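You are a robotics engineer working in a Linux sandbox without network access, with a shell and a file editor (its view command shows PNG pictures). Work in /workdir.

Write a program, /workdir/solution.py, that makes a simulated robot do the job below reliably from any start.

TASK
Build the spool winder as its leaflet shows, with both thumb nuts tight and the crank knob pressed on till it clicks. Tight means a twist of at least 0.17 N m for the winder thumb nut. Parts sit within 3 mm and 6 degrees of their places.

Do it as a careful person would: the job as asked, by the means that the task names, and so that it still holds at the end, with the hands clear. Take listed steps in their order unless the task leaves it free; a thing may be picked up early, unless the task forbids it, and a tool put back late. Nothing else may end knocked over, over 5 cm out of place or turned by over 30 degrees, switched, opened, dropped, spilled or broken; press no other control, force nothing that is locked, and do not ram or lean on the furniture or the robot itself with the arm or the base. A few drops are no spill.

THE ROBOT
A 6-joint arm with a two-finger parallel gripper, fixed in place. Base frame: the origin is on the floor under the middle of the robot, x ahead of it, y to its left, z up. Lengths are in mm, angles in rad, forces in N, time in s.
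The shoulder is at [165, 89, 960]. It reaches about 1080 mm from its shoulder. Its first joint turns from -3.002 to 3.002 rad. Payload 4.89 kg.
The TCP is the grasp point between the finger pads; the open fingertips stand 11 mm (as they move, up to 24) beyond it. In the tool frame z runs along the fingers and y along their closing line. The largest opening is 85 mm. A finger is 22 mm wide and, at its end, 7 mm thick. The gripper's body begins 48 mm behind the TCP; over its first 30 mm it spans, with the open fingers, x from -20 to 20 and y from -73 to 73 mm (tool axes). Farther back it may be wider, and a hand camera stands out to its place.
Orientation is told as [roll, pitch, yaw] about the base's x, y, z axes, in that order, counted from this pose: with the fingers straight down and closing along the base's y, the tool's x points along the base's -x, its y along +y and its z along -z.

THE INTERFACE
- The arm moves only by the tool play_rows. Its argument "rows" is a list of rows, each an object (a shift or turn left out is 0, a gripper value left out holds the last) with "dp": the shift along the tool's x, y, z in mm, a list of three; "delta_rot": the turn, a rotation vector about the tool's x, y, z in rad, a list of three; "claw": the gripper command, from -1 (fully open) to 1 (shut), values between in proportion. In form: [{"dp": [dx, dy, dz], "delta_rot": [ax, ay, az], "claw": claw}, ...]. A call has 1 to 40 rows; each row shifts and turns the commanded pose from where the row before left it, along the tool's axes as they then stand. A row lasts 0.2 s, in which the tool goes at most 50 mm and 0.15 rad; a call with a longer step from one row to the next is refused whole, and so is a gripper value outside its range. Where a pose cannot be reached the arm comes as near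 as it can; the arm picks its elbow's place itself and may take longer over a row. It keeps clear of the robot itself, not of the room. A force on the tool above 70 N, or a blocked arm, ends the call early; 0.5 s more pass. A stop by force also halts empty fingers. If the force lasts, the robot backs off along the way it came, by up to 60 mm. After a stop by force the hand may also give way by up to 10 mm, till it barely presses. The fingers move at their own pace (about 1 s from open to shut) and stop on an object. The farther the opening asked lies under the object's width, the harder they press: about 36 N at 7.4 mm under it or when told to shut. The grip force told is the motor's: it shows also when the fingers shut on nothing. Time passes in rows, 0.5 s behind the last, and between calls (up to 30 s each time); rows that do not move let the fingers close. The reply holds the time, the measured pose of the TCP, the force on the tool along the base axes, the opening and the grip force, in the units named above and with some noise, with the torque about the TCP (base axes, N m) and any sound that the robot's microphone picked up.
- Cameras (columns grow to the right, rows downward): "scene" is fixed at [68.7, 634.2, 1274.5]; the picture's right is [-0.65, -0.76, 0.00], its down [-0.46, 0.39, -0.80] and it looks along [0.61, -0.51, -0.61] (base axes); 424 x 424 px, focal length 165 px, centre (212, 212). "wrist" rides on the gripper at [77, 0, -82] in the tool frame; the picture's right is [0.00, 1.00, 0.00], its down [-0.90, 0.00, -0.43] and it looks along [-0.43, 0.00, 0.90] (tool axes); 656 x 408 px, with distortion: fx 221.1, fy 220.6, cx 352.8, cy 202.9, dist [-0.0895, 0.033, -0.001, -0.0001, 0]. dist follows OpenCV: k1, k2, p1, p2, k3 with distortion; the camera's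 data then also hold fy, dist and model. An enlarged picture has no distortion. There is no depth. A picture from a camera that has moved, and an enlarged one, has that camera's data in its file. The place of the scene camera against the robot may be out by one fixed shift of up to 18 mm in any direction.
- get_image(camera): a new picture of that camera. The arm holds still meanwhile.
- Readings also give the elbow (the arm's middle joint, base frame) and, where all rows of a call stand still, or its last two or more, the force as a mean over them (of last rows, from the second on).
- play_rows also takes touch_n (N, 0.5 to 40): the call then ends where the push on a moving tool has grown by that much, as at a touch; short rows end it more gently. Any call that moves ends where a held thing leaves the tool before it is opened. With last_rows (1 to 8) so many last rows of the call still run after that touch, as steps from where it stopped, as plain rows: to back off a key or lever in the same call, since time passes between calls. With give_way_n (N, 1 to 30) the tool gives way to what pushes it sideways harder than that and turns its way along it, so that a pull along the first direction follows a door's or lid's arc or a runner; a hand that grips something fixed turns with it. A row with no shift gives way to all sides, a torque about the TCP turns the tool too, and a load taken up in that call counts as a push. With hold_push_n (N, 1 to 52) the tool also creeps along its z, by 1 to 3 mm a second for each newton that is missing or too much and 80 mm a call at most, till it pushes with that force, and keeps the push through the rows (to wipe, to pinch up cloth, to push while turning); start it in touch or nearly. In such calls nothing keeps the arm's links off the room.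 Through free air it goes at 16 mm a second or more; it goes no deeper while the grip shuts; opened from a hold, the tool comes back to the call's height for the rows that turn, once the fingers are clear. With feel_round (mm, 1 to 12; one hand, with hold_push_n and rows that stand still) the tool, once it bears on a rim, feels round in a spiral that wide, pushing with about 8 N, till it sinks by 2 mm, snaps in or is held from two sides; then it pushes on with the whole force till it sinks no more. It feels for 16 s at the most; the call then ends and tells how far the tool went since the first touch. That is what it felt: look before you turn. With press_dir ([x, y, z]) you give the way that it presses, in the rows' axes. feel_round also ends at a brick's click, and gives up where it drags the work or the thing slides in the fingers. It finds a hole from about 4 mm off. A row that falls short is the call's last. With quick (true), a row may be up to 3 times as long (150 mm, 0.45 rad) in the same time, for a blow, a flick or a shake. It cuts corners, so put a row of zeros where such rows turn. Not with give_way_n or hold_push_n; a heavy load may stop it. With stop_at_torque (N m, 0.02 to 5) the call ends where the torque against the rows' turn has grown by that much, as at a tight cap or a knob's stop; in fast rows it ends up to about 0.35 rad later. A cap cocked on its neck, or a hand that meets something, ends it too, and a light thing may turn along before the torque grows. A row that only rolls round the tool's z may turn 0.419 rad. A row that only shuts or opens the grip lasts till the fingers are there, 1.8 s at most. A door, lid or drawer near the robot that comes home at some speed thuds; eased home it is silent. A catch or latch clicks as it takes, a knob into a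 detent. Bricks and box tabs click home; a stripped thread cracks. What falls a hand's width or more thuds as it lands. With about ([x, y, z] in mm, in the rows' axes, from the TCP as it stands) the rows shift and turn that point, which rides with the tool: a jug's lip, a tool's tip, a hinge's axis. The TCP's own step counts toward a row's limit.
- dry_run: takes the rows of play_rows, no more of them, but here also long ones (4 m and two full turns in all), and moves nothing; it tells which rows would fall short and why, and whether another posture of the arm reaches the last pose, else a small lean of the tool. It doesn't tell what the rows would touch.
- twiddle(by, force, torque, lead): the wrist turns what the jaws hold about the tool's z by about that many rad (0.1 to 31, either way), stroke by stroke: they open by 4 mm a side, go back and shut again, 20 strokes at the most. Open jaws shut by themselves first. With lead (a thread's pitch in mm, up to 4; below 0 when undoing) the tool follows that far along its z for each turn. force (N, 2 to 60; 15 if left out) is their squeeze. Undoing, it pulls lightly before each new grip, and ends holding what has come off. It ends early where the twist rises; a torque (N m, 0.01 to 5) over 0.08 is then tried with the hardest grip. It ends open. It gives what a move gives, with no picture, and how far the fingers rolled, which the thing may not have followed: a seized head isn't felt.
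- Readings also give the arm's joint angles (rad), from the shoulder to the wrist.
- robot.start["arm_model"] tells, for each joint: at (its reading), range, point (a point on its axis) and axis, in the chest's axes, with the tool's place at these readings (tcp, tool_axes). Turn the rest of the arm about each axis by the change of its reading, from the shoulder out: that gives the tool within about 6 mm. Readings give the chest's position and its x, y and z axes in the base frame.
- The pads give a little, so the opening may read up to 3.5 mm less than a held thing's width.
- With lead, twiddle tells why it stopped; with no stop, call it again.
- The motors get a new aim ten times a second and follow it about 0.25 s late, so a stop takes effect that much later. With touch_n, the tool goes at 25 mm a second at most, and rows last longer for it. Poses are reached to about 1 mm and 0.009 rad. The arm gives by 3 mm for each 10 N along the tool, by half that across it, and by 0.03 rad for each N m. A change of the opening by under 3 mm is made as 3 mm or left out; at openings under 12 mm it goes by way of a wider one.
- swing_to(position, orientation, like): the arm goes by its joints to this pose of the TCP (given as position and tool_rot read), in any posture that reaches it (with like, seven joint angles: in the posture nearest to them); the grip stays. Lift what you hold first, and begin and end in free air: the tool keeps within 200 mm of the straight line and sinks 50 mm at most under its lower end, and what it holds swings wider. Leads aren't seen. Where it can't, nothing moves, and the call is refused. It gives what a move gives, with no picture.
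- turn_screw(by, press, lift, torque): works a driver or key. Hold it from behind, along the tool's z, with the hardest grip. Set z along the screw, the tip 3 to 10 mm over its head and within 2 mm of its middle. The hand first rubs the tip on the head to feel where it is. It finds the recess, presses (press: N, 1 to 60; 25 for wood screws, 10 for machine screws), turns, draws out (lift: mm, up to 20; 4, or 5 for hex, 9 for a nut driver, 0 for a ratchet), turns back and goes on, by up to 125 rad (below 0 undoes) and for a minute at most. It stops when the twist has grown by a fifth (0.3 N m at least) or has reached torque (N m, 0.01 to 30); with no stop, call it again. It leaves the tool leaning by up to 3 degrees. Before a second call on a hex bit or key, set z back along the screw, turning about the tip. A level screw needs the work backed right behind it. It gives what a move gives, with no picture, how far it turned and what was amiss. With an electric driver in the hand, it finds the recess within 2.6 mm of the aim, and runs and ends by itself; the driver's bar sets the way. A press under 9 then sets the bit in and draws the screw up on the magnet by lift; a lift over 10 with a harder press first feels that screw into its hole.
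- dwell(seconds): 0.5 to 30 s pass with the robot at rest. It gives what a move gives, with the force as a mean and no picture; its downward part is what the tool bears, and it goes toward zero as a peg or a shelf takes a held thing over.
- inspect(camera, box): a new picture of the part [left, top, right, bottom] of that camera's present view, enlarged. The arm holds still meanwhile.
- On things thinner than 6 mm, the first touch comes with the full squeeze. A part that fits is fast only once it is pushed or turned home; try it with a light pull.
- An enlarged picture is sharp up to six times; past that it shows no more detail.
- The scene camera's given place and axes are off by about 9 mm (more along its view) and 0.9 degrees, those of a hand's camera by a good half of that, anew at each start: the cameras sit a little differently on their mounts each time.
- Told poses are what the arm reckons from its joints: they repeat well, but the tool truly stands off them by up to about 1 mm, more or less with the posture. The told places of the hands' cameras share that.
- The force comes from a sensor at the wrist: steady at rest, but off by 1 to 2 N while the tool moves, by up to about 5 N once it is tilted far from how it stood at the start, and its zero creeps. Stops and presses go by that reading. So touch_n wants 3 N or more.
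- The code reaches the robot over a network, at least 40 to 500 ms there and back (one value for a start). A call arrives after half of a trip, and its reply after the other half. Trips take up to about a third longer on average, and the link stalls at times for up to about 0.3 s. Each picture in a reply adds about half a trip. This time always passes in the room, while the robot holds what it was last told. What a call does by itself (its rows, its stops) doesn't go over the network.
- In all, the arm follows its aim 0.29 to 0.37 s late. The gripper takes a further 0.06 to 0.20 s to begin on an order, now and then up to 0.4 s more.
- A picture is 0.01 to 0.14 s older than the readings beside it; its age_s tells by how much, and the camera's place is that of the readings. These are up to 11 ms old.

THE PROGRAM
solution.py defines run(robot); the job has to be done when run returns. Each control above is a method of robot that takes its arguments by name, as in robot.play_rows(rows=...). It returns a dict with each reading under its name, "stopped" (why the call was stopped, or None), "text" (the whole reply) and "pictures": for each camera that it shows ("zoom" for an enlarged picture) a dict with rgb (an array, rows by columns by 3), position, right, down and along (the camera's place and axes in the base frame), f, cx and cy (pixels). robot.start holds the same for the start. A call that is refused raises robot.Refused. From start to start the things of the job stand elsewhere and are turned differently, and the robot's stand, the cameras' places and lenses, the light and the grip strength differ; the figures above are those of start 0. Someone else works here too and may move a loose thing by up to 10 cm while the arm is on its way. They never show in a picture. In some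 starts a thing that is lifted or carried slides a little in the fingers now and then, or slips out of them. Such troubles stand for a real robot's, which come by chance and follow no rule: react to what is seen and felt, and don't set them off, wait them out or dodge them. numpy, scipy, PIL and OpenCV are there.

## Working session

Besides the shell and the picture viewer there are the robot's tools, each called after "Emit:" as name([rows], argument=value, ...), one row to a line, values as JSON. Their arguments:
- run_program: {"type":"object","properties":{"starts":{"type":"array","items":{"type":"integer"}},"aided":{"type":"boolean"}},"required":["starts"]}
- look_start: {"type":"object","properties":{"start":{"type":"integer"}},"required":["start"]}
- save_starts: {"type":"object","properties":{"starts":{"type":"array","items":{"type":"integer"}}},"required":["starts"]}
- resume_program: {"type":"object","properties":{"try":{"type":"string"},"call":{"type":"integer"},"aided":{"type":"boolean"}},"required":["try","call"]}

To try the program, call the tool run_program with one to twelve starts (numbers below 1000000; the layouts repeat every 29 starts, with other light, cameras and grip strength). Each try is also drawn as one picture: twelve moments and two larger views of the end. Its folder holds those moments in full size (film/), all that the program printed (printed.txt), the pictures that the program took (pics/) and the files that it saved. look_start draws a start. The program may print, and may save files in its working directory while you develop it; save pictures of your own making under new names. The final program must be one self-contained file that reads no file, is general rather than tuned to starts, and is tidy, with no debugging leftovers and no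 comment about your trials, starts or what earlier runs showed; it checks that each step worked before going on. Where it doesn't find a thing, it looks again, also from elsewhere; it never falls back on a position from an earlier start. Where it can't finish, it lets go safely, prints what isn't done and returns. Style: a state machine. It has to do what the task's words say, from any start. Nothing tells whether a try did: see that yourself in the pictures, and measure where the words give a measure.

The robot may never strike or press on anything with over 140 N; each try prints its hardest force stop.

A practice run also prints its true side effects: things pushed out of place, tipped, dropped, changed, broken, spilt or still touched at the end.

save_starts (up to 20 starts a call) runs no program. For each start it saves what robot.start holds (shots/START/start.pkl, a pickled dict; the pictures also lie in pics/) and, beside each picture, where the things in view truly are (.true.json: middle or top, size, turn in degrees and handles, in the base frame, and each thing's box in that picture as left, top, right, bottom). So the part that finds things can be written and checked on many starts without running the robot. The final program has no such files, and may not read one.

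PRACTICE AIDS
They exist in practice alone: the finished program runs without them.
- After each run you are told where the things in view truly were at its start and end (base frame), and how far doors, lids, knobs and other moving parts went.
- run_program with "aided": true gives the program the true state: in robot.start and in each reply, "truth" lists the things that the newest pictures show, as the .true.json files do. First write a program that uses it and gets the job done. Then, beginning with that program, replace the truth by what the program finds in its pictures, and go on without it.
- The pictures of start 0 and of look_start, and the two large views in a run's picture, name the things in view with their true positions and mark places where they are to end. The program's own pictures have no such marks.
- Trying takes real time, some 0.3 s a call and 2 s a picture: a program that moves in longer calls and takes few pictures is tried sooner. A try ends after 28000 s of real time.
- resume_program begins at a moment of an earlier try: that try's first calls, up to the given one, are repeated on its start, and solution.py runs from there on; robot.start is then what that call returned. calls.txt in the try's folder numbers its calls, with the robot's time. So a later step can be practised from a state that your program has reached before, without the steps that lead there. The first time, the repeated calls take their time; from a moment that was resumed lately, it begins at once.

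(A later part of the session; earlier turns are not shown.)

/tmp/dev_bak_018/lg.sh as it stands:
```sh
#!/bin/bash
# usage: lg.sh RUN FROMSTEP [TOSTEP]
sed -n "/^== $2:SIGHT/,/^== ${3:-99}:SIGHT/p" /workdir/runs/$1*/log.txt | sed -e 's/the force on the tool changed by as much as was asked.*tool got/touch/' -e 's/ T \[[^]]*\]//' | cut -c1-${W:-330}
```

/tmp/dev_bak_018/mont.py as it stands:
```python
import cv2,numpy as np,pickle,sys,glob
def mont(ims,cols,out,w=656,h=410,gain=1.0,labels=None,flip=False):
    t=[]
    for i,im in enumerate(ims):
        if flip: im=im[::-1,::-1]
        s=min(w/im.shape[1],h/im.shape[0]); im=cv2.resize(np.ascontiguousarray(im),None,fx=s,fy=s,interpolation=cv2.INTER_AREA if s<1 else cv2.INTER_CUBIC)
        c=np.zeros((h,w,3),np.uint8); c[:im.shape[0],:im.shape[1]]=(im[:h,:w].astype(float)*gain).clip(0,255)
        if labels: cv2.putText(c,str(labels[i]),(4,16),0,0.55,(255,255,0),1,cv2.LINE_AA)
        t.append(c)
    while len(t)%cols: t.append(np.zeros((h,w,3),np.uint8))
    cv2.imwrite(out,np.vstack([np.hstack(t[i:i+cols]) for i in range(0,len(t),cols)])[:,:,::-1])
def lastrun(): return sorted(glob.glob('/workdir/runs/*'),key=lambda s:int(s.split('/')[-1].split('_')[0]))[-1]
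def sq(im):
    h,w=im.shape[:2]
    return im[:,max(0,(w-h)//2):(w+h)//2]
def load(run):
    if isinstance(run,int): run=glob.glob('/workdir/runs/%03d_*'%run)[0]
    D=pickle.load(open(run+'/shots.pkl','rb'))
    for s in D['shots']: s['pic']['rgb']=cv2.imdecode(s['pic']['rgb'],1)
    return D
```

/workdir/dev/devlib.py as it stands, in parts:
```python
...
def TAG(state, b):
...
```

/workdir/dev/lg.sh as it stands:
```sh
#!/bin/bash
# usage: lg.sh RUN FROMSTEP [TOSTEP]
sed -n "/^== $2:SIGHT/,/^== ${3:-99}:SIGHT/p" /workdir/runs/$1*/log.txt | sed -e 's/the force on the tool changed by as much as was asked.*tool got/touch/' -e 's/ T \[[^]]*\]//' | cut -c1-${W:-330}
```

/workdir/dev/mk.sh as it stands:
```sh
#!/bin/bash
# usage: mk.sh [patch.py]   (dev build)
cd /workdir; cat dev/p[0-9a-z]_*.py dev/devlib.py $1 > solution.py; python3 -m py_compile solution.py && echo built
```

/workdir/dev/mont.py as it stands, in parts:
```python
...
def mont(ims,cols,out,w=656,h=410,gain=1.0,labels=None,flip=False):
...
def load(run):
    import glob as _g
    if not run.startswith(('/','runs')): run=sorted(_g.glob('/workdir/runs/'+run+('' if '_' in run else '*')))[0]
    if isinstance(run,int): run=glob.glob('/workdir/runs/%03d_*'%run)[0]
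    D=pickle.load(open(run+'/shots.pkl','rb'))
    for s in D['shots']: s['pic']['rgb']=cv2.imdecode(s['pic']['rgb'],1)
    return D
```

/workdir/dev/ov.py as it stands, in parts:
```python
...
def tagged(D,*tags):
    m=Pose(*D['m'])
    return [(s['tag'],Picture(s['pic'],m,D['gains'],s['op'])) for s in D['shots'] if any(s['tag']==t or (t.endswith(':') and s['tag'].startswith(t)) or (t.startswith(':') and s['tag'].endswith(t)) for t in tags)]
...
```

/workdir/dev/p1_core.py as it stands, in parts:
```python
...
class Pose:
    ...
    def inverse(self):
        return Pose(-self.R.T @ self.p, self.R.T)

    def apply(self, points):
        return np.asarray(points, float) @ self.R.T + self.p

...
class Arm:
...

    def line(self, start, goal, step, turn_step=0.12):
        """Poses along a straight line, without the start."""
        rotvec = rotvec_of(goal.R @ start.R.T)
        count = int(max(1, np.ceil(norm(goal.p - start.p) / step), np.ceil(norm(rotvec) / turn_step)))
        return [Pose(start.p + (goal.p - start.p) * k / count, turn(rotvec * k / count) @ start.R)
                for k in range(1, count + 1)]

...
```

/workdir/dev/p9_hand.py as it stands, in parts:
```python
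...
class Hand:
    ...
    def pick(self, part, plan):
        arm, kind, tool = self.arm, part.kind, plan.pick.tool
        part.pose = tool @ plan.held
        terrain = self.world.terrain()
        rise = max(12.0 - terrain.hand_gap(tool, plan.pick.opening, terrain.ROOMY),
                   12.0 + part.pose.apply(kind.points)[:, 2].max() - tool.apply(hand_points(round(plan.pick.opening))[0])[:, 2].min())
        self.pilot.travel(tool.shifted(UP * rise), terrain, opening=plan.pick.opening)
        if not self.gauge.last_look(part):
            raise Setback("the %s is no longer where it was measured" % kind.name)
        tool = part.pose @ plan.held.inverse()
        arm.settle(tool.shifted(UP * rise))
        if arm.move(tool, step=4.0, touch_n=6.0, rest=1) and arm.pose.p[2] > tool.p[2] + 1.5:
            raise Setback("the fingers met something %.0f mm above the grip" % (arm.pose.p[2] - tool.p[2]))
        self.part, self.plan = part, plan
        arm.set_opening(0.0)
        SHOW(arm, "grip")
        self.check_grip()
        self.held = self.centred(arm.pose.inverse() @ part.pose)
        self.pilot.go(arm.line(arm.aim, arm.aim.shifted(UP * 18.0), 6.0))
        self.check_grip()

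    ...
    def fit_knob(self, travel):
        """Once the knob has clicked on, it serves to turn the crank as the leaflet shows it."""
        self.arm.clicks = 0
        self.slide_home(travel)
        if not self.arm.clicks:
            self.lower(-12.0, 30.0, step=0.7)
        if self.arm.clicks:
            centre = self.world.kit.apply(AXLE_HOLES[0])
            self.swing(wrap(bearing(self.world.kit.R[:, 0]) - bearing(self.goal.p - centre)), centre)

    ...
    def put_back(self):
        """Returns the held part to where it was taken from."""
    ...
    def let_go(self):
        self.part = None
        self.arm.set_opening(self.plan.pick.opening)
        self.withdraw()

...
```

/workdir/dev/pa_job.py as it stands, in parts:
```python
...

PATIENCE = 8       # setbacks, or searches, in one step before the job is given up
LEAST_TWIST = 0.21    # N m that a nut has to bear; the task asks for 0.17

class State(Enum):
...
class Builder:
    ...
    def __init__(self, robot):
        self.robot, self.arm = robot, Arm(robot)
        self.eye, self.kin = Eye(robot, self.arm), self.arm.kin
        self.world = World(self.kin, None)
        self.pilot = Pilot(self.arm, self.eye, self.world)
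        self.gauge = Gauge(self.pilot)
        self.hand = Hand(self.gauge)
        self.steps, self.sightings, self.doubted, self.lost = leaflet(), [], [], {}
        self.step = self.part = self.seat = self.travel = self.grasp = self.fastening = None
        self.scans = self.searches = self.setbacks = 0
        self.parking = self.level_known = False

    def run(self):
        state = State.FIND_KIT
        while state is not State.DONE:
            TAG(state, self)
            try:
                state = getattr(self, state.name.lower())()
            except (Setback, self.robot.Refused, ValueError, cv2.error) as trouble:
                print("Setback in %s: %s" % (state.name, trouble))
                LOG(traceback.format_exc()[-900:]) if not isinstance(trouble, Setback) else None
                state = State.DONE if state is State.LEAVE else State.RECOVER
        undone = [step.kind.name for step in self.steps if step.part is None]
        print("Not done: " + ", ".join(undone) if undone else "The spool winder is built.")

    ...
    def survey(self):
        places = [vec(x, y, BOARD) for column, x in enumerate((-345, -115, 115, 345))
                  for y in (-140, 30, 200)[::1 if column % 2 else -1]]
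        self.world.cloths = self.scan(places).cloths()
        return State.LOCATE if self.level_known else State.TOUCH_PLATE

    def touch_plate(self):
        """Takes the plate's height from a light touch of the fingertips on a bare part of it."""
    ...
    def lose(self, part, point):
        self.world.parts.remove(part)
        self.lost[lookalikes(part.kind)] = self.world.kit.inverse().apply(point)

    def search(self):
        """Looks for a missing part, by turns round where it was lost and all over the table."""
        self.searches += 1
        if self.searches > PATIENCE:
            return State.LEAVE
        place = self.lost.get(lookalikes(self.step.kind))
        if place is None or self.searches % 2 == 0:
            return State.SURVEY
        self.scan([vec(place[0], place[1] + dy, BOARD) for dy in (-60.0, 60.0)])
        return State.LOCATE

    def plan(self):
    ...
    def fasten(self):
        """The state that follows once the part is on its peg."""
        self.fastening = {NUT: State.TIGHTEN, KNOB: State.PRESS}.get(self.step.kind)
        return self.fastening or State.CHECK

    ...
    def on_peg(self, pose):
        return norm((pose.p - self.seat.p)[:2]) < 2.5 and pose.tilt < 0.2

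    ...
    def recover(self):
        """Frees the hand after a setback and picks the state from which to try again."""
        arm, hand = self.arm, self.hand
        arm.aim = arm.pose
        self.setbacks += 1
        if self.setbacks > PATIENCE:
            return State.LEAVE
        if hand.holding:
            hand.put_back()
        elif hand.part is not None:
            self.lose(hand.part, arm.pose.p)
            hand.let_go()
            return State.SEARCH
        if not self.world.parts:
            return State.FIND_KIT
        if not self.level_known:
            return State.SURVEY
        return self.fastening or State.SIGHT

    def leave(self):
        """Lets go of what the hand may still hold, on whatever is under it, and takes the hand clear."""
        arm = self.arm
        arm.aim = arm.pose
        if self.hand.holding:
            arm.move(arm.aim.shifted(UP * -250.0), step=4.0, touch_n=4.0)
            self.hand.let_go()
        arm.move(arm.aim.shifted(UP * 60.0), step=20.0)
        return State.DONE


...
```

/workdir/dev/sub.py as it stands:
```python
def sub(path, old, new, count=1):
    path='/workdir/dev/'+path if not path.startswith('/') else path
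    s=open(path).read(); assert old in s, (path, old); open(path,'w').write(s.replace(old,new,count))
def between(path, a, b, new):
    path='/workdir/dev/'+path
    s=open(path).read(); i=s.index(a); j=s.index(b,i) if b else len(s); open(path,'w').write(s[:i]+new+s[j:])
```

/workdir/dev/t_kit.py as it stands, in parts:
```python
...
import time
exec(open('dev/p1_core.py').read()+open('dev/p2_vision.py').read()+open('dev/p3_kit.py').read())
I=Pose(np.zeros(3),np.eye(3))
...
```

```bash
cd /workdir; cat > /tmp/ed.py <<'E'
import sys; sys.path.insert(0,'/workdir/dev')
from sub import *
between('pa_job.py','PATIENCE = 8','LEAST_TWIST','PATIENCE = 14         # grasps, searches and setbacks in one step before the job is given up\n')
sub('pa_job.py','self.scans = self.searches = self.setbacks = 0','self.scans = self.searches = self.attempts = 0')
sub('pa_job.py','''        self.searches = self.setbacks = 0
        self.fastening = None
''','''        self.searches = self.attempts = self.arm.clicks = 0
        self.seat = self.fastening = None
''')
sub('p9_hand.py','        self.arm.clicks = 0\n','')
sub('pa_job.py','''            TAG(state, self)
''','''            self.attempts += state in (State.PLAN, State.SEARCH, State.RECOVER)
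            if self.attempts > PATIENCE:
                state = State.LEAVE
            TAG(state, self)
''')
sub('pa_job.py','''        if self.searches > PATIENCE:
            return State.LEAVE
''','')
sub('pa_job.py','''            return State.LOCATE
        return self.fasten() if''','''            return State.LOCATE
        self.searches = 0
        return self.fasten() if''')
between('pa_job.py','        self.setbacks += 1','    def leave','''        if hand.holding:
            hand.put_back()
            return State.LOCATE if self.on_peg(self.part.pose) else State.SIGHT
        if hand.part is not None:
            last = arm.pose if hand.held is None else arm.pose @ hand.held
            hand.let_go()
            if self.on_peg(last):
                self.part.pose = self.seat
                return State.LOCATE
            self.lose(self.part, last.p)
            return State.SEARCH
        if not self.world.parts:
            return State.FIND_KIT
        if not self.level_known:
            return State.SURVEY
        return self.fastening or (State.LOCATE if self.seat else State.SIGHT)

''')
sub('pa_job.py','last = arm.pose if hand.held is None else arm.pose @ hand.held','last = arm.pose @ hand.held')
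sub('p9_hand.py','        self.part, self.plan = part, plan\n','        self.part, self.plan, self.held = part, plan, plan.held\n')
between('p1_core.py','    def line(self, start','    def line(self, start','')
E
python3 /tmp/ed.py; dev/mk.sh
```

```text
built
```

Emit:
run_program(starts=[1,2,3,4,5,6], aided=true)

```text
start 1: the program ran to its end; ended at 1940 s after 829 calls; force stops 0; side effects: none; picture: runs/021_start1/film.png
truly, at the start (base frame, mm): steel axle middle [901.0, 76.0, 776.0], turned -45.0 degrees; steel axle middle [931.0, 47.0, 776.0], turned -45.0 degrees; gear spacer middle [754.0, 313.0, 746.0], turned -117.0 degrees; bridge pillar middle [820.0, 276.0, 757.0], turned -166.0 degrees; bridge pillar middle [625.0, -72.0, 766.0], turned 62.0 degrees; crank gear middle [408.0, 499.0, 779.0], turned -55.0 degrees; double gear middle [263.0, 457.0, 756.0], turned -52.0 degrees; idler gear middle [546.0, 430.0, 759.0], turned -24.0 degrees; spindle gear middle [317.0, 305.0, 773.0], turned 132.0 degrees; gear bridge middle [532.0, 119.0, 764.0], turned -45.0 degrees; winder crank middle [830.0, 69.0, 763.0], turned 18.0 degrees; spool hub middle [824.0, -95.0, 780.0], turned 6.0 degrees; guide post middle [960.0, 17.0, 810.0], turned -45.0 degrees; guide roller middle [714.0, -160.0, 757.0], turned 60.0 degrees; winder thumb nut middle [682.0, -127.0, 756.0], turned -168.0 degrees; crank knob middle [852.0, -12.0, 759.0], turned -169.0 degrees
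truly, at the end (base frame, mm): steel axle middle [607.0, 220.0, 780.0], turned -30.0 degrees; steel axle middle [647.0, 179.0, 780.0], turned -48.0 degrees; crank gear middle [566.0, 260.0, 795.0], turned -64.0 degrees; double gear middle [607.0, 220.0, 781.0], turned -28.0 degrees; idler gear middle [647.0, 179.0, 787.0], turned -157.0 degrees; spindle gear middle [678.0, 150.0, 801.0], turned 150.0 degrees; gear bridge middle [620.0, 207.0, 804.0], turned -45.0 degrees; winder crank middle [573.0, 246.0, 824.0], turned -64.0 degrees; spool hub middle [678.0, 150.0, 841.0], turned 62.0 degrees; guide post middle [657.0, 252.0, 812.0], turned -30.0 degrees; guide roller middle [714.0, -160.0, 757.0], turned 60.0 degrees; winder thumb nut middle [524.0, 303.0, 816.0], turned -7.0 degrees; crank knob middle [852.0, -14.0, 759.0], turned -87.0 degrees; winder base middle [630.0, 215.0, 786.0], turned -45.0 degrees; winder kit board middle [601.0, 185.0, 751.0], turned -45.0 degrees; towel middle [789.0, 394.0, 766.0], its own corners [[746.0, 353.0, 741.0], [841.0, 347.0, 758.0], [761.0, 332.0, 783.0], [706.0, 487.0, 741.0]], 22% lying open
Setback in PICK: the crank gear is no longer where it was measured
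No crank gear is seen where one was taken to be.
A thumb nut bears a twist of 0.30 N m.
A thumb nut bears a twist of 0.30 N m.
Setback in FIT: the hub does not sink onto its square
Setback in SIGHT: the peg or hole for the part is not seen where it should be
Setback in SIGHT: the peg or hole for the part is not seen where it should be
Setback in SIGHT: the peg or hole for the part is not seen where it should be
Setback in SIGHT: the peg or hole for the part is not seen where it should be
Setback in SIGHT: the peg or hole for the part is not seen where it should be
Setback in SIGHT: the peg or hole for the part is not seen where it should be
Setback in SIGHT: the peg or hole for the part is not seen where it should be
Setback in SIGHT: the peg or hole for the part is not seen where it should be
Setback in SIGHT: the peg or hole for the part is not seen where it should be
Setback in SIGHT: the peg or hole for the part is not seen where it should be
Setback in SIGHT: the peg or hole for the part is not seen where it should be
Setback in SIGHT: the peg or hole for the part is not seen where it should be
Setback in SIGHT: the peg or hole for the part is not seen where it should be
Setback in SIGHT: the peg or hole for the part is not seen where it should be
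Setback in SIGHT: the peg or hole for the part is not seen where it should be
Setback in SIGHT: the peg or hole for the part is not seen where it should be
Not done: crank knob, guide roller
calls 829 pics 226 clock 1939.5 real 1606

start 2: the program ran to its end; ended at 1739 s after 772 calls; force stops 0; side effects: none; picture: runs/021_start2/film.png
truly, at the start (base frame, mm): steel axle middle [841.0, 65.0, 776.0], turned -45.0 degrees; steel axle middle [871.0, 35.0, 776.0], turned -45.0 degrees; steel axle middle [901.0, 6.0, 776.0], turned -45.0 degrees; steel axle middle [931.0, -24.0, 776.0], turned -45.0 degrees; bridge pillar middle [1002.0, 108.0, 757.0], turned 93.0 degrees; bridge pillar middle [911.0, 142.0, 757.0], turned 133.0 degrees; crank gear middle [406.0, 468.0, 779.0], turned 71.0 degrees; double gear middle [308.0, 380.0, 765.0], turned 114.0 degrees; idler gear middle [551.0, 339.0, 759.0], turned -137.0 degrees; spindle gear middle [322.0, 221.0, 773.0], turned -160.0 degrees; gear bridge middle [532.0, 49.0, 764.0], turned -45.0 degrees; winder crank middle [656.0, -132.0, 763.0], turned -45.0 degrees; spool hub middle [757.0, -124.0, 780.0], turned -141.0 degrees; guide post middle [960.0, -54.0, 810.0], turned -45.0 degrees; guide roller middle [699.0, -185.0, 757.0], turned 137.0 degrees; winder thumb nut middle [760.0, 175.0, 756.0], turned 91.0 degrees
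truly, at the end (base frame, mm): steel axle middle [607.0, 151.0, 780.0], turned -58.0 degrees; steel axle middle [647.0, 111.0, 780.0], turned -31.0 degrees; crank gear middle [566.0, 192.0, 795.0], turned 55.0 degrees; double gear middle [607.0, 151.0, 781.0], turned 93.0 degrees; gear bridge middle [620.0, 138.0, 804.0], turned -45.0 degrees; winder crank middle [580.0, 183.0, 824.0], turned -35.0 degrees; spool hub middle [677.0, 80.0, 841.0], turned 131.0 degrees; guide post middle [657.0, 184.0, 812.0], turned -32.0 degrees; guide roller middle [698.0, -185.0, 757.0], turned 137.0 degrees; winder thumb nut middle [524.0, 234.0, 816.0], turned 84.0 degrees; winder thumb nut middle [716.0, 42.0, 816.0], turned -95.0 degrees; crank knob middle [593.0, -98.0, 759.0], turned -158.0 degrees; winder base middle [630.0, 147.0, 786.0], turned -45.0 degrees; winder kit board middle [601.0, 115.0, 751.0], turned -45.0 degrees; towel middle [789.0, 324.0, 767.0], its own corners [[746.0, 282.0, 741.0], [839.0, 276.0, 759.0], [760.0, 264.0, 790.0], [706.0, 416.0, 741.0]], 22% lying open
A thumb nut bears a twist of 0.24 N m.
A thumb nut bears a twist of 0.29 N m.
Setback in SIGHT: the peg or hole for the part is not seen where it should be
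Setback in SIGHT: the peg or hole for the part is not seen where it should be
Setback in SIGHT: the peg or hole for the part is not seen where it should be
Setback in SIGHT: the peg or hole for the part is not seen where it should be
Setback in SIGHT: the peg or hole for the part is not seen where it should be
Setback in SIGHT: the peg or hole for the part is not seen where it should be
Setback in SIGHT: the peg or hole for the part is not seen where it should be
Setback in SIGHT: the peg or hole for the part is not seen where it should be
Setback in SIGHT: the peg or hole for the part is not seen where it should be
Setback in SIGHT: the peg or hole for the part is not seen where it should be
Setback in SIGHT: the peg or hole for the part is not seen where it should be
Setback in SIGHT: the peg or hole for the part is not seen where it should be
Setback in SIGHT: the peg or hole for the part is not seen where it should be
Setback in SIGHT: the peg or hole for the part is not seen where it should be
Setback in SIGHT: the peg or hole for the part is not seen where it should be
Not done: crank knob, guide roller
calls 772 pics 212 clock 1739.4 real 1489

start 3: the program ran to its end; ended at 887 s after 462 calls; force stops 0; side effects: none; picture: runs/021_start3/film.png
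truly, at the start (base frame, mm): steel axle middle [806.0, 171.0, 776.0], turned -45.0 degrees; steel axle middle [836.0, 141.0, 776.0], turned -45.0 degrees; gear spacer middle [640.0, 371.0, 755.0], turned -108.0 degrees; gear spacer middle [879.0, 20.0, 755.0], turned 174.0 degrees; bridge pillar middle [699.0, -151.0, 766.0], turned -129.0 degrees; crank gear middle [380.0, 566.0, 779.0], turned 53.0 degrees; double gear middle [256.0, 498.0, 761.0], turned 110.0 degrees; idler gear middle [494.0, 459.0, 759.0], turned 0.0 degrees; spindle gear middle [308.0, 359.0, 773.0], turned 36.0 degrees; gear bridge middle [497.0, 155.0, 764.0], turned -45.0 degrees; winder crank middle [702.0, 317.0, 763.0], turned -168.0 degrees; spool hub middle [706.0, -46.0, 780.0], turned 32.0 degrees; guide post middle [925.0, 52.0, 810.0], turned -45.0 degrees; guide roller middle [909.0, 218.0, 748.0], turned -15.0 degrees; winder thumb nut middle [762.0, 277.0, 749.0], turned 131.0 degrees; winder thumb nut middle [420.0, 115.0, 751.0], turned -152.0 degrees
truly, at the end (base frame, mm): bridge pillar middle [968.0, 89.0, 749.0], turned 135.0 degrees; bridge pillar middle [490.0, 339.0, 782.0], turned -55.0 degrees; crank gear middle [532.0, 297.0, 795.0], turned 43.0 degrees; double gear middle [572.0, 257.0, 781.0], turned 4.0 degrees; idler gear middle [613.0, 216.0, 787.0], turned -1.0 degrees; spindle gear middle [642.0, 186.0, 801.0], turned -15.0 degrees; gear bridge middle [497.0, 155.0, 764.0], turned -45.0 degrees; winder crank middle [702.0, 317.0, 763.0], turned -168.0 degrees; spool hub middle [706.0, -46.0, 780.0], turned 32.0 degrees; guide post middle [925.0, 52.0, 810.0], turned -45.0 degrees; guide roller middle [909.0, 218.0, 748.0], turned -15.0 degrees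; crank knob middle [652.0, -97.0, 759.0], turned 21.0 degrees; winder leaflet middle [1071.0, 381.0, 873.0], turned -44.0 degrees; teal t-shirt middle [1168.0, 34.0, 775.0], its own corners (two of the hem, then the upper outer ends) [[1228.0, 8.0, 741.0], [1159.0, 11.0, 741.0], [1100.0, 117.0, 741.0], [1178.0, 78.0, 741.0]], the middle of its top edge [1172.0, 61.0, 816.0], 17% lying open; folded teal t-shirt middle [956.0, -163.0, 771.0], turned -44.0 degrees; folded teal t-shirt middle [959.0, -154.0, 750.0], turned -46.0 degrees
Setback in PLAN: the hand has no room to take the pillar
Setback in PLAN: the hand has no room to take the pillar
Setback in PLAN: the hand has no room to take the pillar
Setback in PLAN: the hand has no room to take the pillar
Setback in PLAN: the hand has no room to take the pillar
Setback in PLAN: the hand has no room to take the pillar
Setback in PLAN: the hand has no room to take the pillar
Not done: pillar, bridge, thumb nut, thumb nut, crank, spool hub, guide post, crank knob, guide roller
calls 462 pics 127 clock 887.0 real 695

start 4: the program ran to its end; ended at 872 s after 440 calls; force stops 0; side effects: none; picture: runs/021_start4/film.png
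truly, at the start (base frame, mm): steel axle middle [675.0, 691.0, 776.0], turned 0.0 degrees; gear spacer middle [391.0, 684.0, 755.0], turned 49.0 degrees; gear spacer middle [514.0, 389.0, 755.0], turned -155.0 degrees; bridge pillar middle [695.0, 743.0, 749.0], turned -1.0 degrees; bridge pillar middle [723.0, 556.0, 766.0], turned 69.0 degrees; crank gear middle [-6.0, 632.0, 779.0], turned 18.0 degrees; double gear middle [44.0, 502.0, 765.0], turned 0.0 degrees; idler gear middle [96.0, 685.0, 759.0], turned -145.0 degrees; spindle gear middle [-42.0, 466.0, 773.0], turned 90.0 degrees; gear bridge middle [342.0, 461.0, 764.0], turned 0.0 degrees; winder crank middle [602.0, 478.0, 763.0], turned -79.0 degrees; spool hub middle [608.0, 567.0, 780.0], turned 2.0 degrees; guide post middle [717.0, 691.0, 810.0], turned 0.0 degrees; guide roller middle [720.0, 377.0, 753.0], turned 145.0 degrees; winder thumb nut middle [283.0, 749.0, 747.0], turned -22.0 degrees; winder thumb nut middle [682.0, 578.0, 756.0], turned 5.0 degrees
truly, at the end (base frame, mm): bridge pillar middle [695.0, 743.0, 749.0], turned -1.0 degrees; bridge pillar middle [723.0, 556.0, 766.0], turned 69.0 degrees; crank gear middle [266.0, 586.0, 795.0], turned 0.0 degrees; double gear middle [324.0, 586.0, 781.0], turned 2.0 degrees; idler gear middle [381.0, 586.0, 787.0], turned -158.0 degrees; spindle gear middle [423.0, 585.0, 801.0], turned 25.0 degrees; gear bridge middle [342.0, 461.0, 764.0], turned 0.0 degrees; winder crank middle [602.0, 478.0, 763.0], turned -79.0 degrees; spool hub middle [608.0, 567.0, 780.0], turned 2.0 degrees; guide post middle [717.0, 691.0, 810.0], turned 0.0 degrees; guide roller middle [720.0, 377.0, 753.0], turned 145.0 degrees; winder thumb nut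 middle [283.0, 749.0, 747.0], turned -22.0 degrees; winder thumb nut middle [682.0, 578.0, 756.0], turned 5.0 degrees; crank knob middle [614.0, 757.0, 750.0], turned 81.0 degrees; winder leaflet middle [580.0, 1013.0, 873.0], turned -3.0 degrees; teal t-shirt middle [902.0, 849.0, 775.0], its own corners (two of the hem, then the upper outer ends) [[963.0, 874.0, 741.0], [912.0, 827.0, 741.0], [795.0, 860.0, 741.0], [878.0, 888.0, 741.0]], the middle of its top edge [886.0, 871.0, 816.0], 17% lying open
Setback in PLAN: the hand has no room to take the pillar
Setback in PLAN: the hand has no room to take the pillar
Setback in PLAN: the hand has no room to take the pillar
Setback in PLAN: the hand has no room to take the pillar
Setback in PLAN: the hand has no room to take the pillar
Setback in PLAN: the hand has no room to take the pillar
Setback in PLAN: the hand has no room to take the pillar
Not done: pillar, pillar, bridge, thumb nut, thumb nut, crank, spool hub, guide post, crank knob, guide roller
calls 440 pics 119 clock 871.7 real 671

start 5: the program ran to its end; ended at 594 s after 276 calls; force stops 0; side effects: none; picture: runs/021_start5/film.png
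truly, at the start (base frame, mm): steel axle middle [912.0, 136.0, 776.0], turned -45.0 degrees; gear spacer middle [956.0, 182.0, 746.0], turned 2.0 degrees; gear spacer middle [740.0, -109.0, 755.0], turned -179.0 degrees; bridge pillar middle [1009.0, 113.0, 749.0], turned -42.0 degrees; crank gear middle [473.0, 514.0, 779.0], turned 18.0 degrees; double gear middle [351.0, 416.0, 765.0], turned -134.0 degrees; idler gear middle [462.0, 332.0, 759.0], turned -103.0 degrees; spindle gear middle [535.0, 365.0, 773.0], turned 40.0 degrees; gear bridge middle [603.0, 119.0, 764.0], turned -45.0 degrees; winder crank middle [797.0, -27.0, 763.0], turned 56.0 degrees; spool hub middle [849.0, -112.0, 780.0], turned -45.0 degrees; guide post middle [1031.0, 17.0, 810.0], turned -45.0 degrees; guide roller middle [619.0, -14.0, 753.0], turned -90.0 degrees; winder thumb nut middle [868.0, 242.0, 749.0], turned 9.0 degrees; winder base middle [701.0, 216.0, 786.0], turned -45.0 degrees; winder kit board middle [672.0, 185.0, 751.0], turned -45.0 degrees
truly, at the end (base frame, mm): bridge pillar middle [1103.0, 134.0, 757.0], turned 124.0 degrees; crank gear middle [473.0, 514.0, 779.0], turned 18.0 degrees; double gear middle [351.0, 416.0, 765.0], turned -134.0 degrees; idler gear middle [462.0, 332.0, 759.0], turned -103.0 degrees; spindle gear middle [535.0, 365.0, 773.0], turned 40.0 degrees; gear bridge middle [603.0, 120.0, 764.0], turned -45.0 degrees; spool hub middle [849.0, -112.0, 780.0], turned -45.0 degrees; guide post middle [1031.0, 17.0, 810.0], turned -45.0 degrees; teal t-shirt middle [1274.0, -2.0, 775.0], its own corners (two of the hem, then the upper outer ends) [[1334.0, -27.0, 741.0], [1265.0, -24.0, 741.0], [1206.0, 82.0, 741.0], [1284.0,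 43.0, 741.0]], the middle of its top edge [1278.0, 25.0, 816.0], 17% lying open; folded teal t-shirt middle [1062.0, -198.0, 771.0], turned -44.0 degrees; folded teal t-shirt middle [1065.0, -189.0, 750.0], turned -46.0 degrees; winder leaflet middle [1168.0, 343.0, 873.0], turned -46.0 degrees
Setback in FIT: the arm stopped on its way: stopped in row 8: the held thing left the tool; the commanded pose is now the measured one
No axle is seen where one was taken to be.
Setback in PLAN: the hand has no room to take the axle
Setback in PICK: the fingers read 0 mm: they do not hold the axle
Setback in PLAN: the hand has no room to take the axle
Setback in PLAN: the hand has no room to take the axle
Setback in PLAN: the hand has no room to take the axle
Setback in PLAN: the hand has no room to take the axle
Not done: axle, spacer, spacer, crank gear, double gear, idler gear, spindle gear, pillar, pillar, bridge, thumb nut, thumb nut, crank, spool hub, guide post, crank knob, guide roller
calls 276 pics 89 clock 593.7 real 439

start 6: the program ran to its end; ended at 626 s after 342 calls; force stops 0; side effects: none; picture: runs/021_start6/film.png
truly, at the start (base frame, mm): steel axle middle [907.0, 0.0, 776.0], turned -45.0 degrees; steel axle middle [936.0, -30.0, 776.0], turned -45.0 degrees; steel axle middle [966.0, -59.0, 776.0], turned -45.0 degrees; gear spacer middle [824.0, -289.0, 755.0], turned 140.0 degrees; crank gear middle [407.0, 464.0, 774.0], turned 44.0 degrees; double gear middle [401.0, 279.0, 765.0], turned -57.0 degrees; idler gear middle [429.0, 161.0, 759.0], turned 157.0 degrees; spindle gear middle [507.0, 390.0, 773.0], turned 166.0 degrees; gear bridge middle [568.0, 13.0, 764.0], turned -45.0 degrees; winder crank middle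 [733.0, -163.0, 763.0], turned 138.0 degrees; spool hub middle [946.0, 140.0, 771.0], turned -24.0 degrees; guide post middle [996.0, -89.0, 810.0], turned -45.0 degrees; guide roller middle [792.0, -187.0, 757.0], turned -131.0 degrees; winder thumb nut middle [854.0, -33.0, 756.0], turned 73.0 degrees; winder thumb nut middle [920.0, -185.0, 756.0], turned -135.0 degrees; crank knob middle [843.0, -193.0, 759.0], turned 62.0 degrees
truly, at the end (base frame, mm): steel axle middle [600.0, 158.0, 780.0], turned -45.0 degrees; steel axle middle [640.0, 117.0, 780.0], turned -31.0 degrees; steel axle middle [681.0, 76.0, 780.0], turned -31.0 degrees; steel axle middle [710.0, 46.0, 780.0], turned -48.0 degrees; gear spacer middle [824.0, 175.0, 746.0], turned 100.0 degrees; gear spacer middle [822.0, -288.0, 755.0], turned 140.0 degrees; bridge pillar middle [1012.0, 39.0, 757.0], turned -1.0 degrees; bridge pillar middle [1076.0, -44.0, 757.0], turned 168.0 degrees; crank gear middle [406.0, 466.0, 774.0], turned 44.0 degrees; double gear middle [399.0, 281.0, 765.0], turned -57.0 degrees; idler gear middle [427.0, 163.0, 759.0], turned 157.0 degrees; spindle gear middle [506.0, 391.0, 773.0], turned 166.0 degrees; gear bridge middle [566.0, 15.0, 764.0], turned -45.0 degrees; winder crank middle [731.0, -162.0, 763.0], turned 138.0 degrees; spool hub middle [946.0, 140.0, 771.0], turned -24.0 degrees; guide post middle [994.0, -88.0, 810.0], turned -45.0 degrees
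Setback in CHECK: the axle stands 3.3 mm off its seat
Setback in CHECK: the axle stands 3.6 mm off its seat
Setback in CHECK: the axle stands 4.0 mm off its seat
Setback in CHECK: the axle stands 3.8 mm off its seat
Setback in CHECK: the axle stands 3.8 mm off its seat
Setback in CHECK: the axle stands 4.1 mm off its seat
Setback in CHECK: the axle stands 3.7 mm off its seat
Not done: axle, spacer, spacer, crank gear, double gear, idler gear, spindle gear, pillar, pillar, bridge, thumb nut, thumb nut, crank, spool hub, guide post, crank knob, guide roller
calls 342 pics 91 clock 626.2 real 504
```

```bash
cd /workdir; sed -i 's#/workdir/runs/$1\*/log.txt#/workdir/runs/$1/log.txt#' dev/lg.sh; W=150 dev/lg.sh 021_start1 13 18 | grep -v "^locate\|^last\|^sight\|grip F\|^aim"; echo; W=150 dev/lg.sh 021_start2 13 18 | grep "twid\|twist\|bear\|swing\|on seat"
```

```text
== 13:SIGHT thumb nut call 481 clock 910.2 real 683
plan thumb nut cost 0.67 slant 0 open 36.0 36.0 drop 0.0 
in hand q 0.53 share 0.74 [-0.76  0.03 -0.12] [-0.  -0.6  0. ]
   lower gap 6.3 F [0.2 0.2 1.4] op 23.5 t 959.0 stopped in row 12: touch
   twiddle from 6.3 to 3.6 F [0.4 0.2 0.9] op 35.7 t 1037.7 fingers rolled: 18.5 | strokes: 7
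   twiddle from 3.8 to 0.3 F [-0.8 -0.2  0.3] op 35.7 t 1115.2 fingers rolled: 18.675 | strokes: 7
   twiddle from 1.3 to 1.6 F [0.2 0.4 0.3] op 35.7 t 1143.1 fingers rolled: 0.768 | strokes: 2 | stopped: the twist at the wrist rose to the torque as
twists [0.   0.14 0.12 0.24 0.25 0.19 0.27 0.3 ] rest 0.0 op 23.5
A thumb nut bears a twist of 0.30 N m.
on seat q 0.54 [ 0.13  0.12 -0.15] tilt 1.4
== 14:SIGHT thumb nut call 543 clock 1164.5 real 962
plan thumb nut cost 0.65 slant 0 open 36.0 36.0 drop 0.0 
in hand q 0.56 share 0.78 [-0.22  0.01  0.04] [ 0.1 -0.8  0. ]
   lower gap 5.9 F [0.6 0.1 1. ] op 24.1 t 1205.5 stopped in row 13: touch
   twiddle from 5.9 to 4.4 F [ 0.  -0.   0.5] op 35.7 t 1278.5 fingers rolled: 18.5 | strokes: 7
   twiddle from 3.4 to 1.3 F [ 0.2 -0.   0.7] op 35.7 t 1355.8 fingers rolled: 18.5 | strokes: 7
   twiddle from 0.9 to 0.4 F [0.2 0.1 0.1] op 35.7 t 1393.6 fingers rolled: 2.81 | strokes: 4 | stopped: the twist at the wrist rose to the torque ask
twists [0.   0.25 0.2  0.19 0.18 0.23 0.23 0.26 0.18 0.3 ] rest -0.01 op 23.5
A thumb nut bears a twist of 0.30 N m.
on seat q 0.56 [-0.06 -0.55  0.09] tilt 1.2
== 15:SIGHT crank call 600 clock 1417.5 real 1248
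plan crank cost 1.01 slant 0 open 35.0 35.0 drop 0.0 
in hand q 0.57 share 0.75 [0.33 0.86 0.28] [0.1 0.4 0.5]
   lower gap -0.0 F [-0.5 -0.1  3.2] op 25.5 t 1464.5 
   swing 0.06 F [-0.4  0.3  3.5] op 25.5 t 1465.7 
on seat q 0.59 [-0.23 -0.32  0.8 ] tilt 2.4
== 16:SIGHT spool hub call 632 clock 1477.2 real 1294
plan spool hub cost 0.52 slant 0 open 64.0 64.0 drop 0.0 
in hand q 0.60 share 0.92 [-0.08 -0.08  0.23] [ 0.3  1.2 -0. ]
   lower gap 14.7 F [-0.3  0.3  0.5] op 51.9 t 1521.0 stopped in row 6: touch
   bear gap 14.6 F [-0.3 -0.2  2.9] op 51.9 t 1523.0 
   bear gap 14.6 F [0.  0.2 3.2] op 51.9 t 1525.1 
   bear gap 11.5 F [ 0.3 -0.2 -0.3] op 51.9 t 1527.1 
   bear gap 11.1 F [ 0.5 -0.4  3.2] op 51.9 t 1529.1 
   bear gap 11.2 F [-0.2 -0.1  3.3] op 51.9 t 1531.1 
   bear gap 11.1 F [ 0.4 -0.5  3.1] op 51.9 t 1533.1 
Setback in FIT: the hub does not sink onto its square
== 16:RECOVER spool hub call 662 clock 1533.1 real 1358
   lower gap -0.1 F [ 0.6 -0.2  0.8] op 51.9 t 1548.2 stopped in row 36: touch
== 16:SIGHT spool hub call 668 clock 1551.0 real 1372
Setback in SIGHT: the peg or hole for the part is not seen where it should be
== 16:RECOVER spool hub call 675 clock 1568.4 real 1381
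plan spool hub cost 0.52 slant 0 open 64.0 64.0 drop 0.0 
in hand q 0.61 share 0.92 [-0.27  0.03  0.25] [ 0.  1. -0.]
   lower gap 13.5 F [ 0.  -0.5  0.7] op 51.9 t 1605.1 stopped in row 7: touch
   bear gap 11.9 F [-0.3 -0.7  0.1] op 51.9 t 1607.1 
   bear gap 7.4 F [ 0.9 -0.5 -0.1] op 51.9 t 1609.1 
   lower gap -0.2 F [ 0.2 -0.3  2.5] op 51.9 t 1611.1 
on seat q 0.66 [0.37 0.78 0.27] tilt 0.2
== 17:SIGHT guide post call 706 clock 1621.2 real 1429
plan guide post cost 0.74 slant 10 open 28.0 28.0 drop 0.0 
in hand q 0.62 share 0.85 [ 0.05 -0.09  0.54] [-0.1  0.1  0. ]
   lower gap -0.6 F [0.  0.  2.2] op 15.9 t 1667.4 
   lower gap -0.5 F [ 0.  -0.7  0.8] op 15.9 t 1670.2 stopped in row 8: touch
on seat q 0.67 [-0.28 -0.13  0.04] tilt 0.1
== 18:SIGHT crank knob call 737 clock 1680.4 real 1482

   twiddle from 4.6 to 1.6 F [-0.8  0.1  0.6] op 35.6 t 941.3 fingers rolled: 18.675 | strokes: 7
   twiddle from 2.1 to -0.3 F [-0.4 -0.   0.1] op 35.9 t 1019.0 fingers rolled: 18.675 | strokes: 7
   twiddle from 0.0 to -0.4 F [-0.5 -0.1  0.5] op 36.4 t 1049.0 fingers rolled: 0.82 | strokes: 2 | stopped: the twist at the wrist rose to the torque
twists [0.   0.22 0.18 0.16 0.21 0.18 0.2  0.11 0.14 0.16 0.13 0.12 0.14 0.18
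A thumb nut bears a twist of 0.24 N m.
on seat q 0.54 [-0.16 -0.33 -0.42] tilt 1.3
   twiddle from 5.3 to 1.2 F [-0.3  0.1  0.6] op 35.6 t 1187.2 fingers rolled: 18.5 | strokes: 7
   twiddle from 2.8 to 1.0 F [-0.1  0.3  0.6] op 35.6 t 1261.8 fingers rolled: 18.5 | strokes: 7
   twiddle from 0.3 to 0.1 F [0.2 0.3 0.1] op 35.9 t 1302.5 fingers rolled: 3.526 | strokes: 4 | stopped: the twist at the wrist rose to the torque as
twists [0.   0.29] rest -0.03 op 23.7
A thumb nut bears a twist of 0.29 N m.
on seat q 0.51 [ 0.23  0.05 -0.39] tilt 1.3
   swing -0.06 F [-0.5 -0.1  4.2] op 26.0 t 1358.9 
on seat q 0.62 [-0.14 -0.31  0.13] tilt 2.5
   bear gap 13.2 F [0.3 0.6 3.6] op 51.2 t 1414.1 
   bear gap 13.5 F [ 0.4 -0.1  3.3] op 51.2 t 1416.0 
   bear gap 13.2 F [0.  0.4 0.8] op 51.2 t 1417.9 
   bear gap 11.4 F [1.1 0.7 0.7] op 51.2 t 1419.8 
   bear gap 9.1 F [2.7 1.7 0.9] op 51.2 t 1421.8 
on seat q 0.68 [ 0.62 -0.16  0.01] tilt 0.3
on seat q 0.61 [-0.39 -0.24 -0.34] tilt 0.3
```

```bash
cd /workdir; W=150 dev/lg.sh 021_start6 0 | head -90 | tail -58; echo; W=150 dev/lg.sh 021_start5 0 | tail -n +12 | grep -v "^sight\|^aim" | tail -62
```

```text
on seat q 0.71 [ 0.44  0.27 -0.65] tilt 0.1
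== 3:SIGHT axle call 146 clock 268.3 real 212
sight q 0.74 [0.   0.15 0.04]
locate axle 2 False q 0.58 lead 0.58 tilt 1
plan axle cost 0.75 slant 10 open 20.0 20.0 drop 0.0 
last look q 0.62 share 0.78 [ 0.01 -0.15  0.01]
   grip F [ 0.4 -0.5  0.8] op 8.2 t 298.3 
in hand q 0.58 share 0.63 [-0.12 -0.58 -0.09] [ 0.5 -0.2 -0. ]
aim [ 0.46  0.32 15.64]
   lower gap 9.8 F [-0.5 -0.6  0.2] op 8.2 t 309.9 stopped in row 8: touch
   bear gap -0.4 F [-0.1 -0.2  7.1] op 8.2 t 318.7 the tool went since the first touch: [-4.4, 1.6, -0.2] | stopped in row 4: it sank and bears again,
   lower gap -0.5 F [-3.4  1.5 11.7] op 8.2 t 321.3 
on seat q 0.72 [-2.48 -2.21 -0.23] tilt 1.2
Setback in CHECK: the axle stands 3.3 mm off its seat
== 3:RECOVER axle call 179 clock 335.5 real 264
locate axle 2 False q 0.69 lead 0.69 tilt 0
plan axle cost 0.53 slant 0 open 20.0 20.0 drop 0.0 
last look q 0.67 share 0.80 [0.1  0.03 0.01]
   grip F [0.2 1.1 0.6] op 8.2 t 354.3 
in hand q 0.68 share 0.61 [ 0.2  -0.67 -0.14] [ 0.  -0.7 -0. ]
aim [-0.23  0.38 15.9 ]
   lower gap 11.4 F [-0.3  0.   0.3] op 8.2 t 362.6 stopped in row 7: touch
   bear gap -0.7 F [-0.3 -0.2  7.2] op 8.2 t 371.8 the tool went since the first touch: [-3.5, 2.0, -12.0] | stopped in row 4: it sank and bears again
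   lower gap -0.9 F [-2.3 -0.5 13.4] op 8.2 t 374.2 
on seat q 0.71 [-3.19 -1.73  0.1 ] tilt 0.1
Setback in CHECK: the axle stands 3.6 mm off its seat
== 3:RECOVER axle call 206 clock 384.8 real 305
locate axle 2 False q 0.71 lead 0.71 tilt 0
plan axle cost 0.53 slant 0 open 20.0 20.0 drop 0.0 
last look q 0.67 share 0.80 [0.04 0.26 0.01]
   grip F [0.1 0.6 0.1] op 8.2 t 402.7 
in hand q 0.58 share 0.67 [ 0.07 -0.4   0.06] [ 0.4 -0.3  0. ]
aim [ 0.43  0.16 16.15]
   lower gap 10.9 F [-0.3  0.5  0.5] op 8.2 t 413.4 stopped in row 7: touch
   bear gap -0.6 F [-0.6 -0.2  6.6] op 8.2 t 419.4 the tool went since the first touch: [-2.8, 1.3, -11.7] | stopped in row 4: it sank and bears again
   lower gap -0.8 F [-2.9  0.6 13.2] op 8.2 t 421.7 
on seat q 0.67 [-3.7  -1.42 -0.05] tilt 0.2
Setback in CHECK: the axle stands 4.0 mm off its seat
== 3:RECOVER axle call 234 clock 432.3 real 344
locate axle 2 False q 0.68 lead 0.68 tilt 0
plan axle cost 0.53 slant 0 open 20.0 20.0 drop 0.0 
last look q 0.66 share 0.80 [-0.23 -0.19 -0.01]
   grip F [0.6 1.6 0.4] op 8.2 t 450.2 
in hand q 0.61 share 0.70 [ 0.17 -0.53  0.06] [ 0.5 -0.4 -0. ]
aim [-0.2   0.4  15.33]
   lower gap 11.2 F [0.  0.4 0.8] op 8.2 t 458.5 stopped in row 7: touch
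   bear gap -0.7 F [0.1 0.4 7.1] op 8.2 t 466.6 the tool went since the first touch: [-4.3, 1.5, -11.9] | stopped in row 4: it sank and bears again, o
   lower gap -0.9 F [-2.   0.7 13.2] op 8.2 t 468.9 
on seat q 0.70 [-3.42 -1.61 -0.26] tilt 0.1
Setback in CHECK: the axle stands 3.8 mm off its seat
== 3:RECOVER axle call 259 clock 479.6 real 383
locate axle 2 False q 0.67 lead 0.67 tilt 0
plan axle cost 0.53 slant 0 open 20.0 20.0 drop 0.0 
last look q 0.69 share 0.80 [-0.33 -0.03 -0.01]
   grip F [0.4 1.1 0.2] op 8.2 t 497.0 
in hand q 0.59 share 0.69 [ 0.38 -0.57  0.14] [ 0.5 -0.3  0. ]
aim [ 0.39 -0.02 15.69]
   lower gap 11.1 F [-0.2  0.3  0.8] op 8.2 t 505.4 stopped in row 7: touch

locate axle 2 True q 0.36 lead 0.04 tilt 60
locate axle 3 False q 0.25 lead 0.25 tilt 4
locate axle 3 True q 0.29 lead 0.02 tilt 75
locate axle 4 False q 0.25 lead 0.25 tilt 4
locate axle 4 True q 0.28 lead 0.01 tilt 59
Setback in PLAN: the hand has no room to take the axle
== 3:RECOVER axle call 207 clock 438.5 real 330
locate axle 2 False q 0.28 lead 0.28 tilt 59
locate axle 2 True q 0.34 lead 0.00 tilt 14
locate axle 3 False q 0.26 lead 0.26 tilt 57
locate axle 3 True q 0.30 lead 0.01 tilt 16
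locate axle 4 False q 0.25 lead 0.25 tilt 58
locate axle 4 True q 0.29 lead 0.00 tilt 12
plan axle cost 0.86 slant 10 open 20.0 20.0 drop 0.0 
last look q 0.34 share 0.86 [0.25 0.05 0.01]
   grip F [-0.3  0.7  0.5] op 0.0 t 479.0 
Setback in PICK: the fingers read 0 mm: they do not hold the axle
== 3:RECOVER axle call 223 clock 479.0 real 354
== 3:SEARCH axle call 225 clock 482.2 real 356
adopt axle 0.36 [470. 281.  -6.] tilt 50
survey 20
locate axle 2 False q 0.27 lead 0.27 tilt 53
locate axle 2 True q 0.29 lead 0.00 tilt 48
locate axle 3 False q 0.26 lead 0.26 tilt 49
locate axle 3 True q 0.29 lead 0.01 tilt 92
locate axle 4 False q 0.26 lead 0.26 tilt 49
locate axle 4 True q 0.28 lead 0.00 tilt 92
Setback in PLAN: the hand has no room to take the axle
== 3:RECOVER axle call 240 clock 518.3 real 388
locate axle 2 False q 0.26 lead 0.26 tilt 85
locate axle 2 True q 0.28 lead 0.00 tilt 49
locate axle 3 False q 0.26 lead 0.26 tilt 85
locate axle 3 True q 0.31 lead 0.02 tilt 50
locate axle 4 False q 0.26 lead 0.26 tilt 86
locate axle 4 True q 0.30 lead 0.02 tilt 49
Setback in PLAN: the hand has no room to take the axle
== 3:RECOVER axle call 249 clock 536.0 real 400
locate axle 2 False q 0.31 lead 0.31 tilt 49
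locate axle 2 True q 0.31 lead 0.02 tilt 49
locate axle 3 False q 0.32 lead 0.32 tilt 50
locate axle 3 True q 0.32 lead 0.01 tilt 58
locate axle 4 False q 0.29 lead 0.29 tilt 49
locate axle 4 True q 0.31 lead 0.03 tilt 49
Setback in PLAN: the hand has no room to take the axle
== 3:RECOVER axle call 258 clock 553.1 real 412
locate axle 2 False q 0.29 lead 0.29 tilt 50
locate axle 2 True q 0.29 lead 0.01 tilt 50
locate axle 3 False q 0.31 lead 0.31 tilt 50
locate axle 3 True q 0.31 lead 0.01 tilt 50
locate axle 4 False q 0.29 lead 0.29 tilt 50
locate axle 4 True q 0.29 lead 0.02 tilt 50
Setback in PLAN: the hand has no room to take the axle
== 3:RECOVER axle call 267 clock 572.1 real 426
locate axle 2 False q 0.29 lead 0.29 tilt 50
locate axle 2 True q 0.29 lead 0.00 tilt 50
locate axle 3 False q 0.30 lead 0.30 tilt 50
locate axle 3 True q 0.30 lead 0.01 tilt 50
locate axle 4 False q 0.29 lead 0.29 tilt 50
locate axle 4 True q 0.29 lead 0.01 tilt 50
== 3:LEAVE axle call 275 clock 589.1 real 437
Not done: axle, spacer, spacer, crank gear, double gear, idler gear, spindle gear, pillar, pillar, bridge, thumb nut, thumb nut, crank, spool hub, gui
calls 276 pics 89 clock 593.7 real 439
```

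```bash
cd /workdir; grep -n "held thing\|adopt\|SEARCH\|SURVEY" runs/021_start5/log.txt | cut -c1-200; cat > /tmp/t.py <<'E'
exec(open('/workdir/dev/ov.py').read())
D=load('021_start5'); kit=Pose(*D['kit'])
for c in D['calls']:
    if 'left the tool' in c[5]: print(c[0],c[1],[l for l in c[5].split('\n') if l.startswith(('position','heard','opening'))]); 
for s in D['shots']:
    if s['tag'] in('3:SEARCH','3:SURVEY'):
        print(s['call'],[(t['name'][:5],kit.inverse().apply(t['centre']).round().tolist(),t.get('size')) for t in s['truth'] if 'axle' in t['name']])
T=tagged(D,'3:SEARCH')[:4]
mont([(p.rgb*1.1).clip(0,255).astype(np.uint8) for t,p in T],2,'/tmp/v.png',656,408)
print(kit.p)
E
OMP_NUM_THREADS=1 python3 /tmp/t.py | cut -c1-260 | head -24
```

```text
2:== -1:SURVEY  call 22 clock 39.8 real 23
33:   !! call 139 2:FIT stopped in row 8: the held thing left the tool; the commanded pose is now the measured one
34:Setback in FIT: the arm stopped on its way: stopped in row 8: the held thing left the tool; the commanded pose is now the measured one
36:== 2:SEARCH axle call 141 clock 287.5 real 216
37:adopt axle 0.54 [352. 266. -21.] tilt 90
57:== 3:SEARCH axle call 189 clock 395.4 real 295
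58:adopt axle 0.36 [287. 142.  11.] tilt 4
79:== 3:SEARCH axle call 225 clock 482.2 real 356
80:adopt axle 0.36 [470. 281.  -6.] tilt 50
139 2:FIT ['position: [801.2, 154.4, 859.7]', 'opening: 0.0']
192 [('steel', [-76.0, 1.0, 15.0], [8.0, 8.0, 54.0]), ('steel', [172.0, 67.0, 11.0], [8.0, 8.0, 54.0])]
195 [('steel', [-76.0, 1.0, 15.0], [8.0, 8.0, 54.0])]
228 [('steel', [-76.0, 1.0, 15.0], [8.0, 8.0, 54.0]), ('steel', [172.0, 67.0, 11.0], [8.0, 8.0, 54.0])]
231 [('steel', [-76.0, 1.0, 15.0], [8.0, 8.0, 54.0])]
[691.0879048  207.33622413 765.06100803]
```

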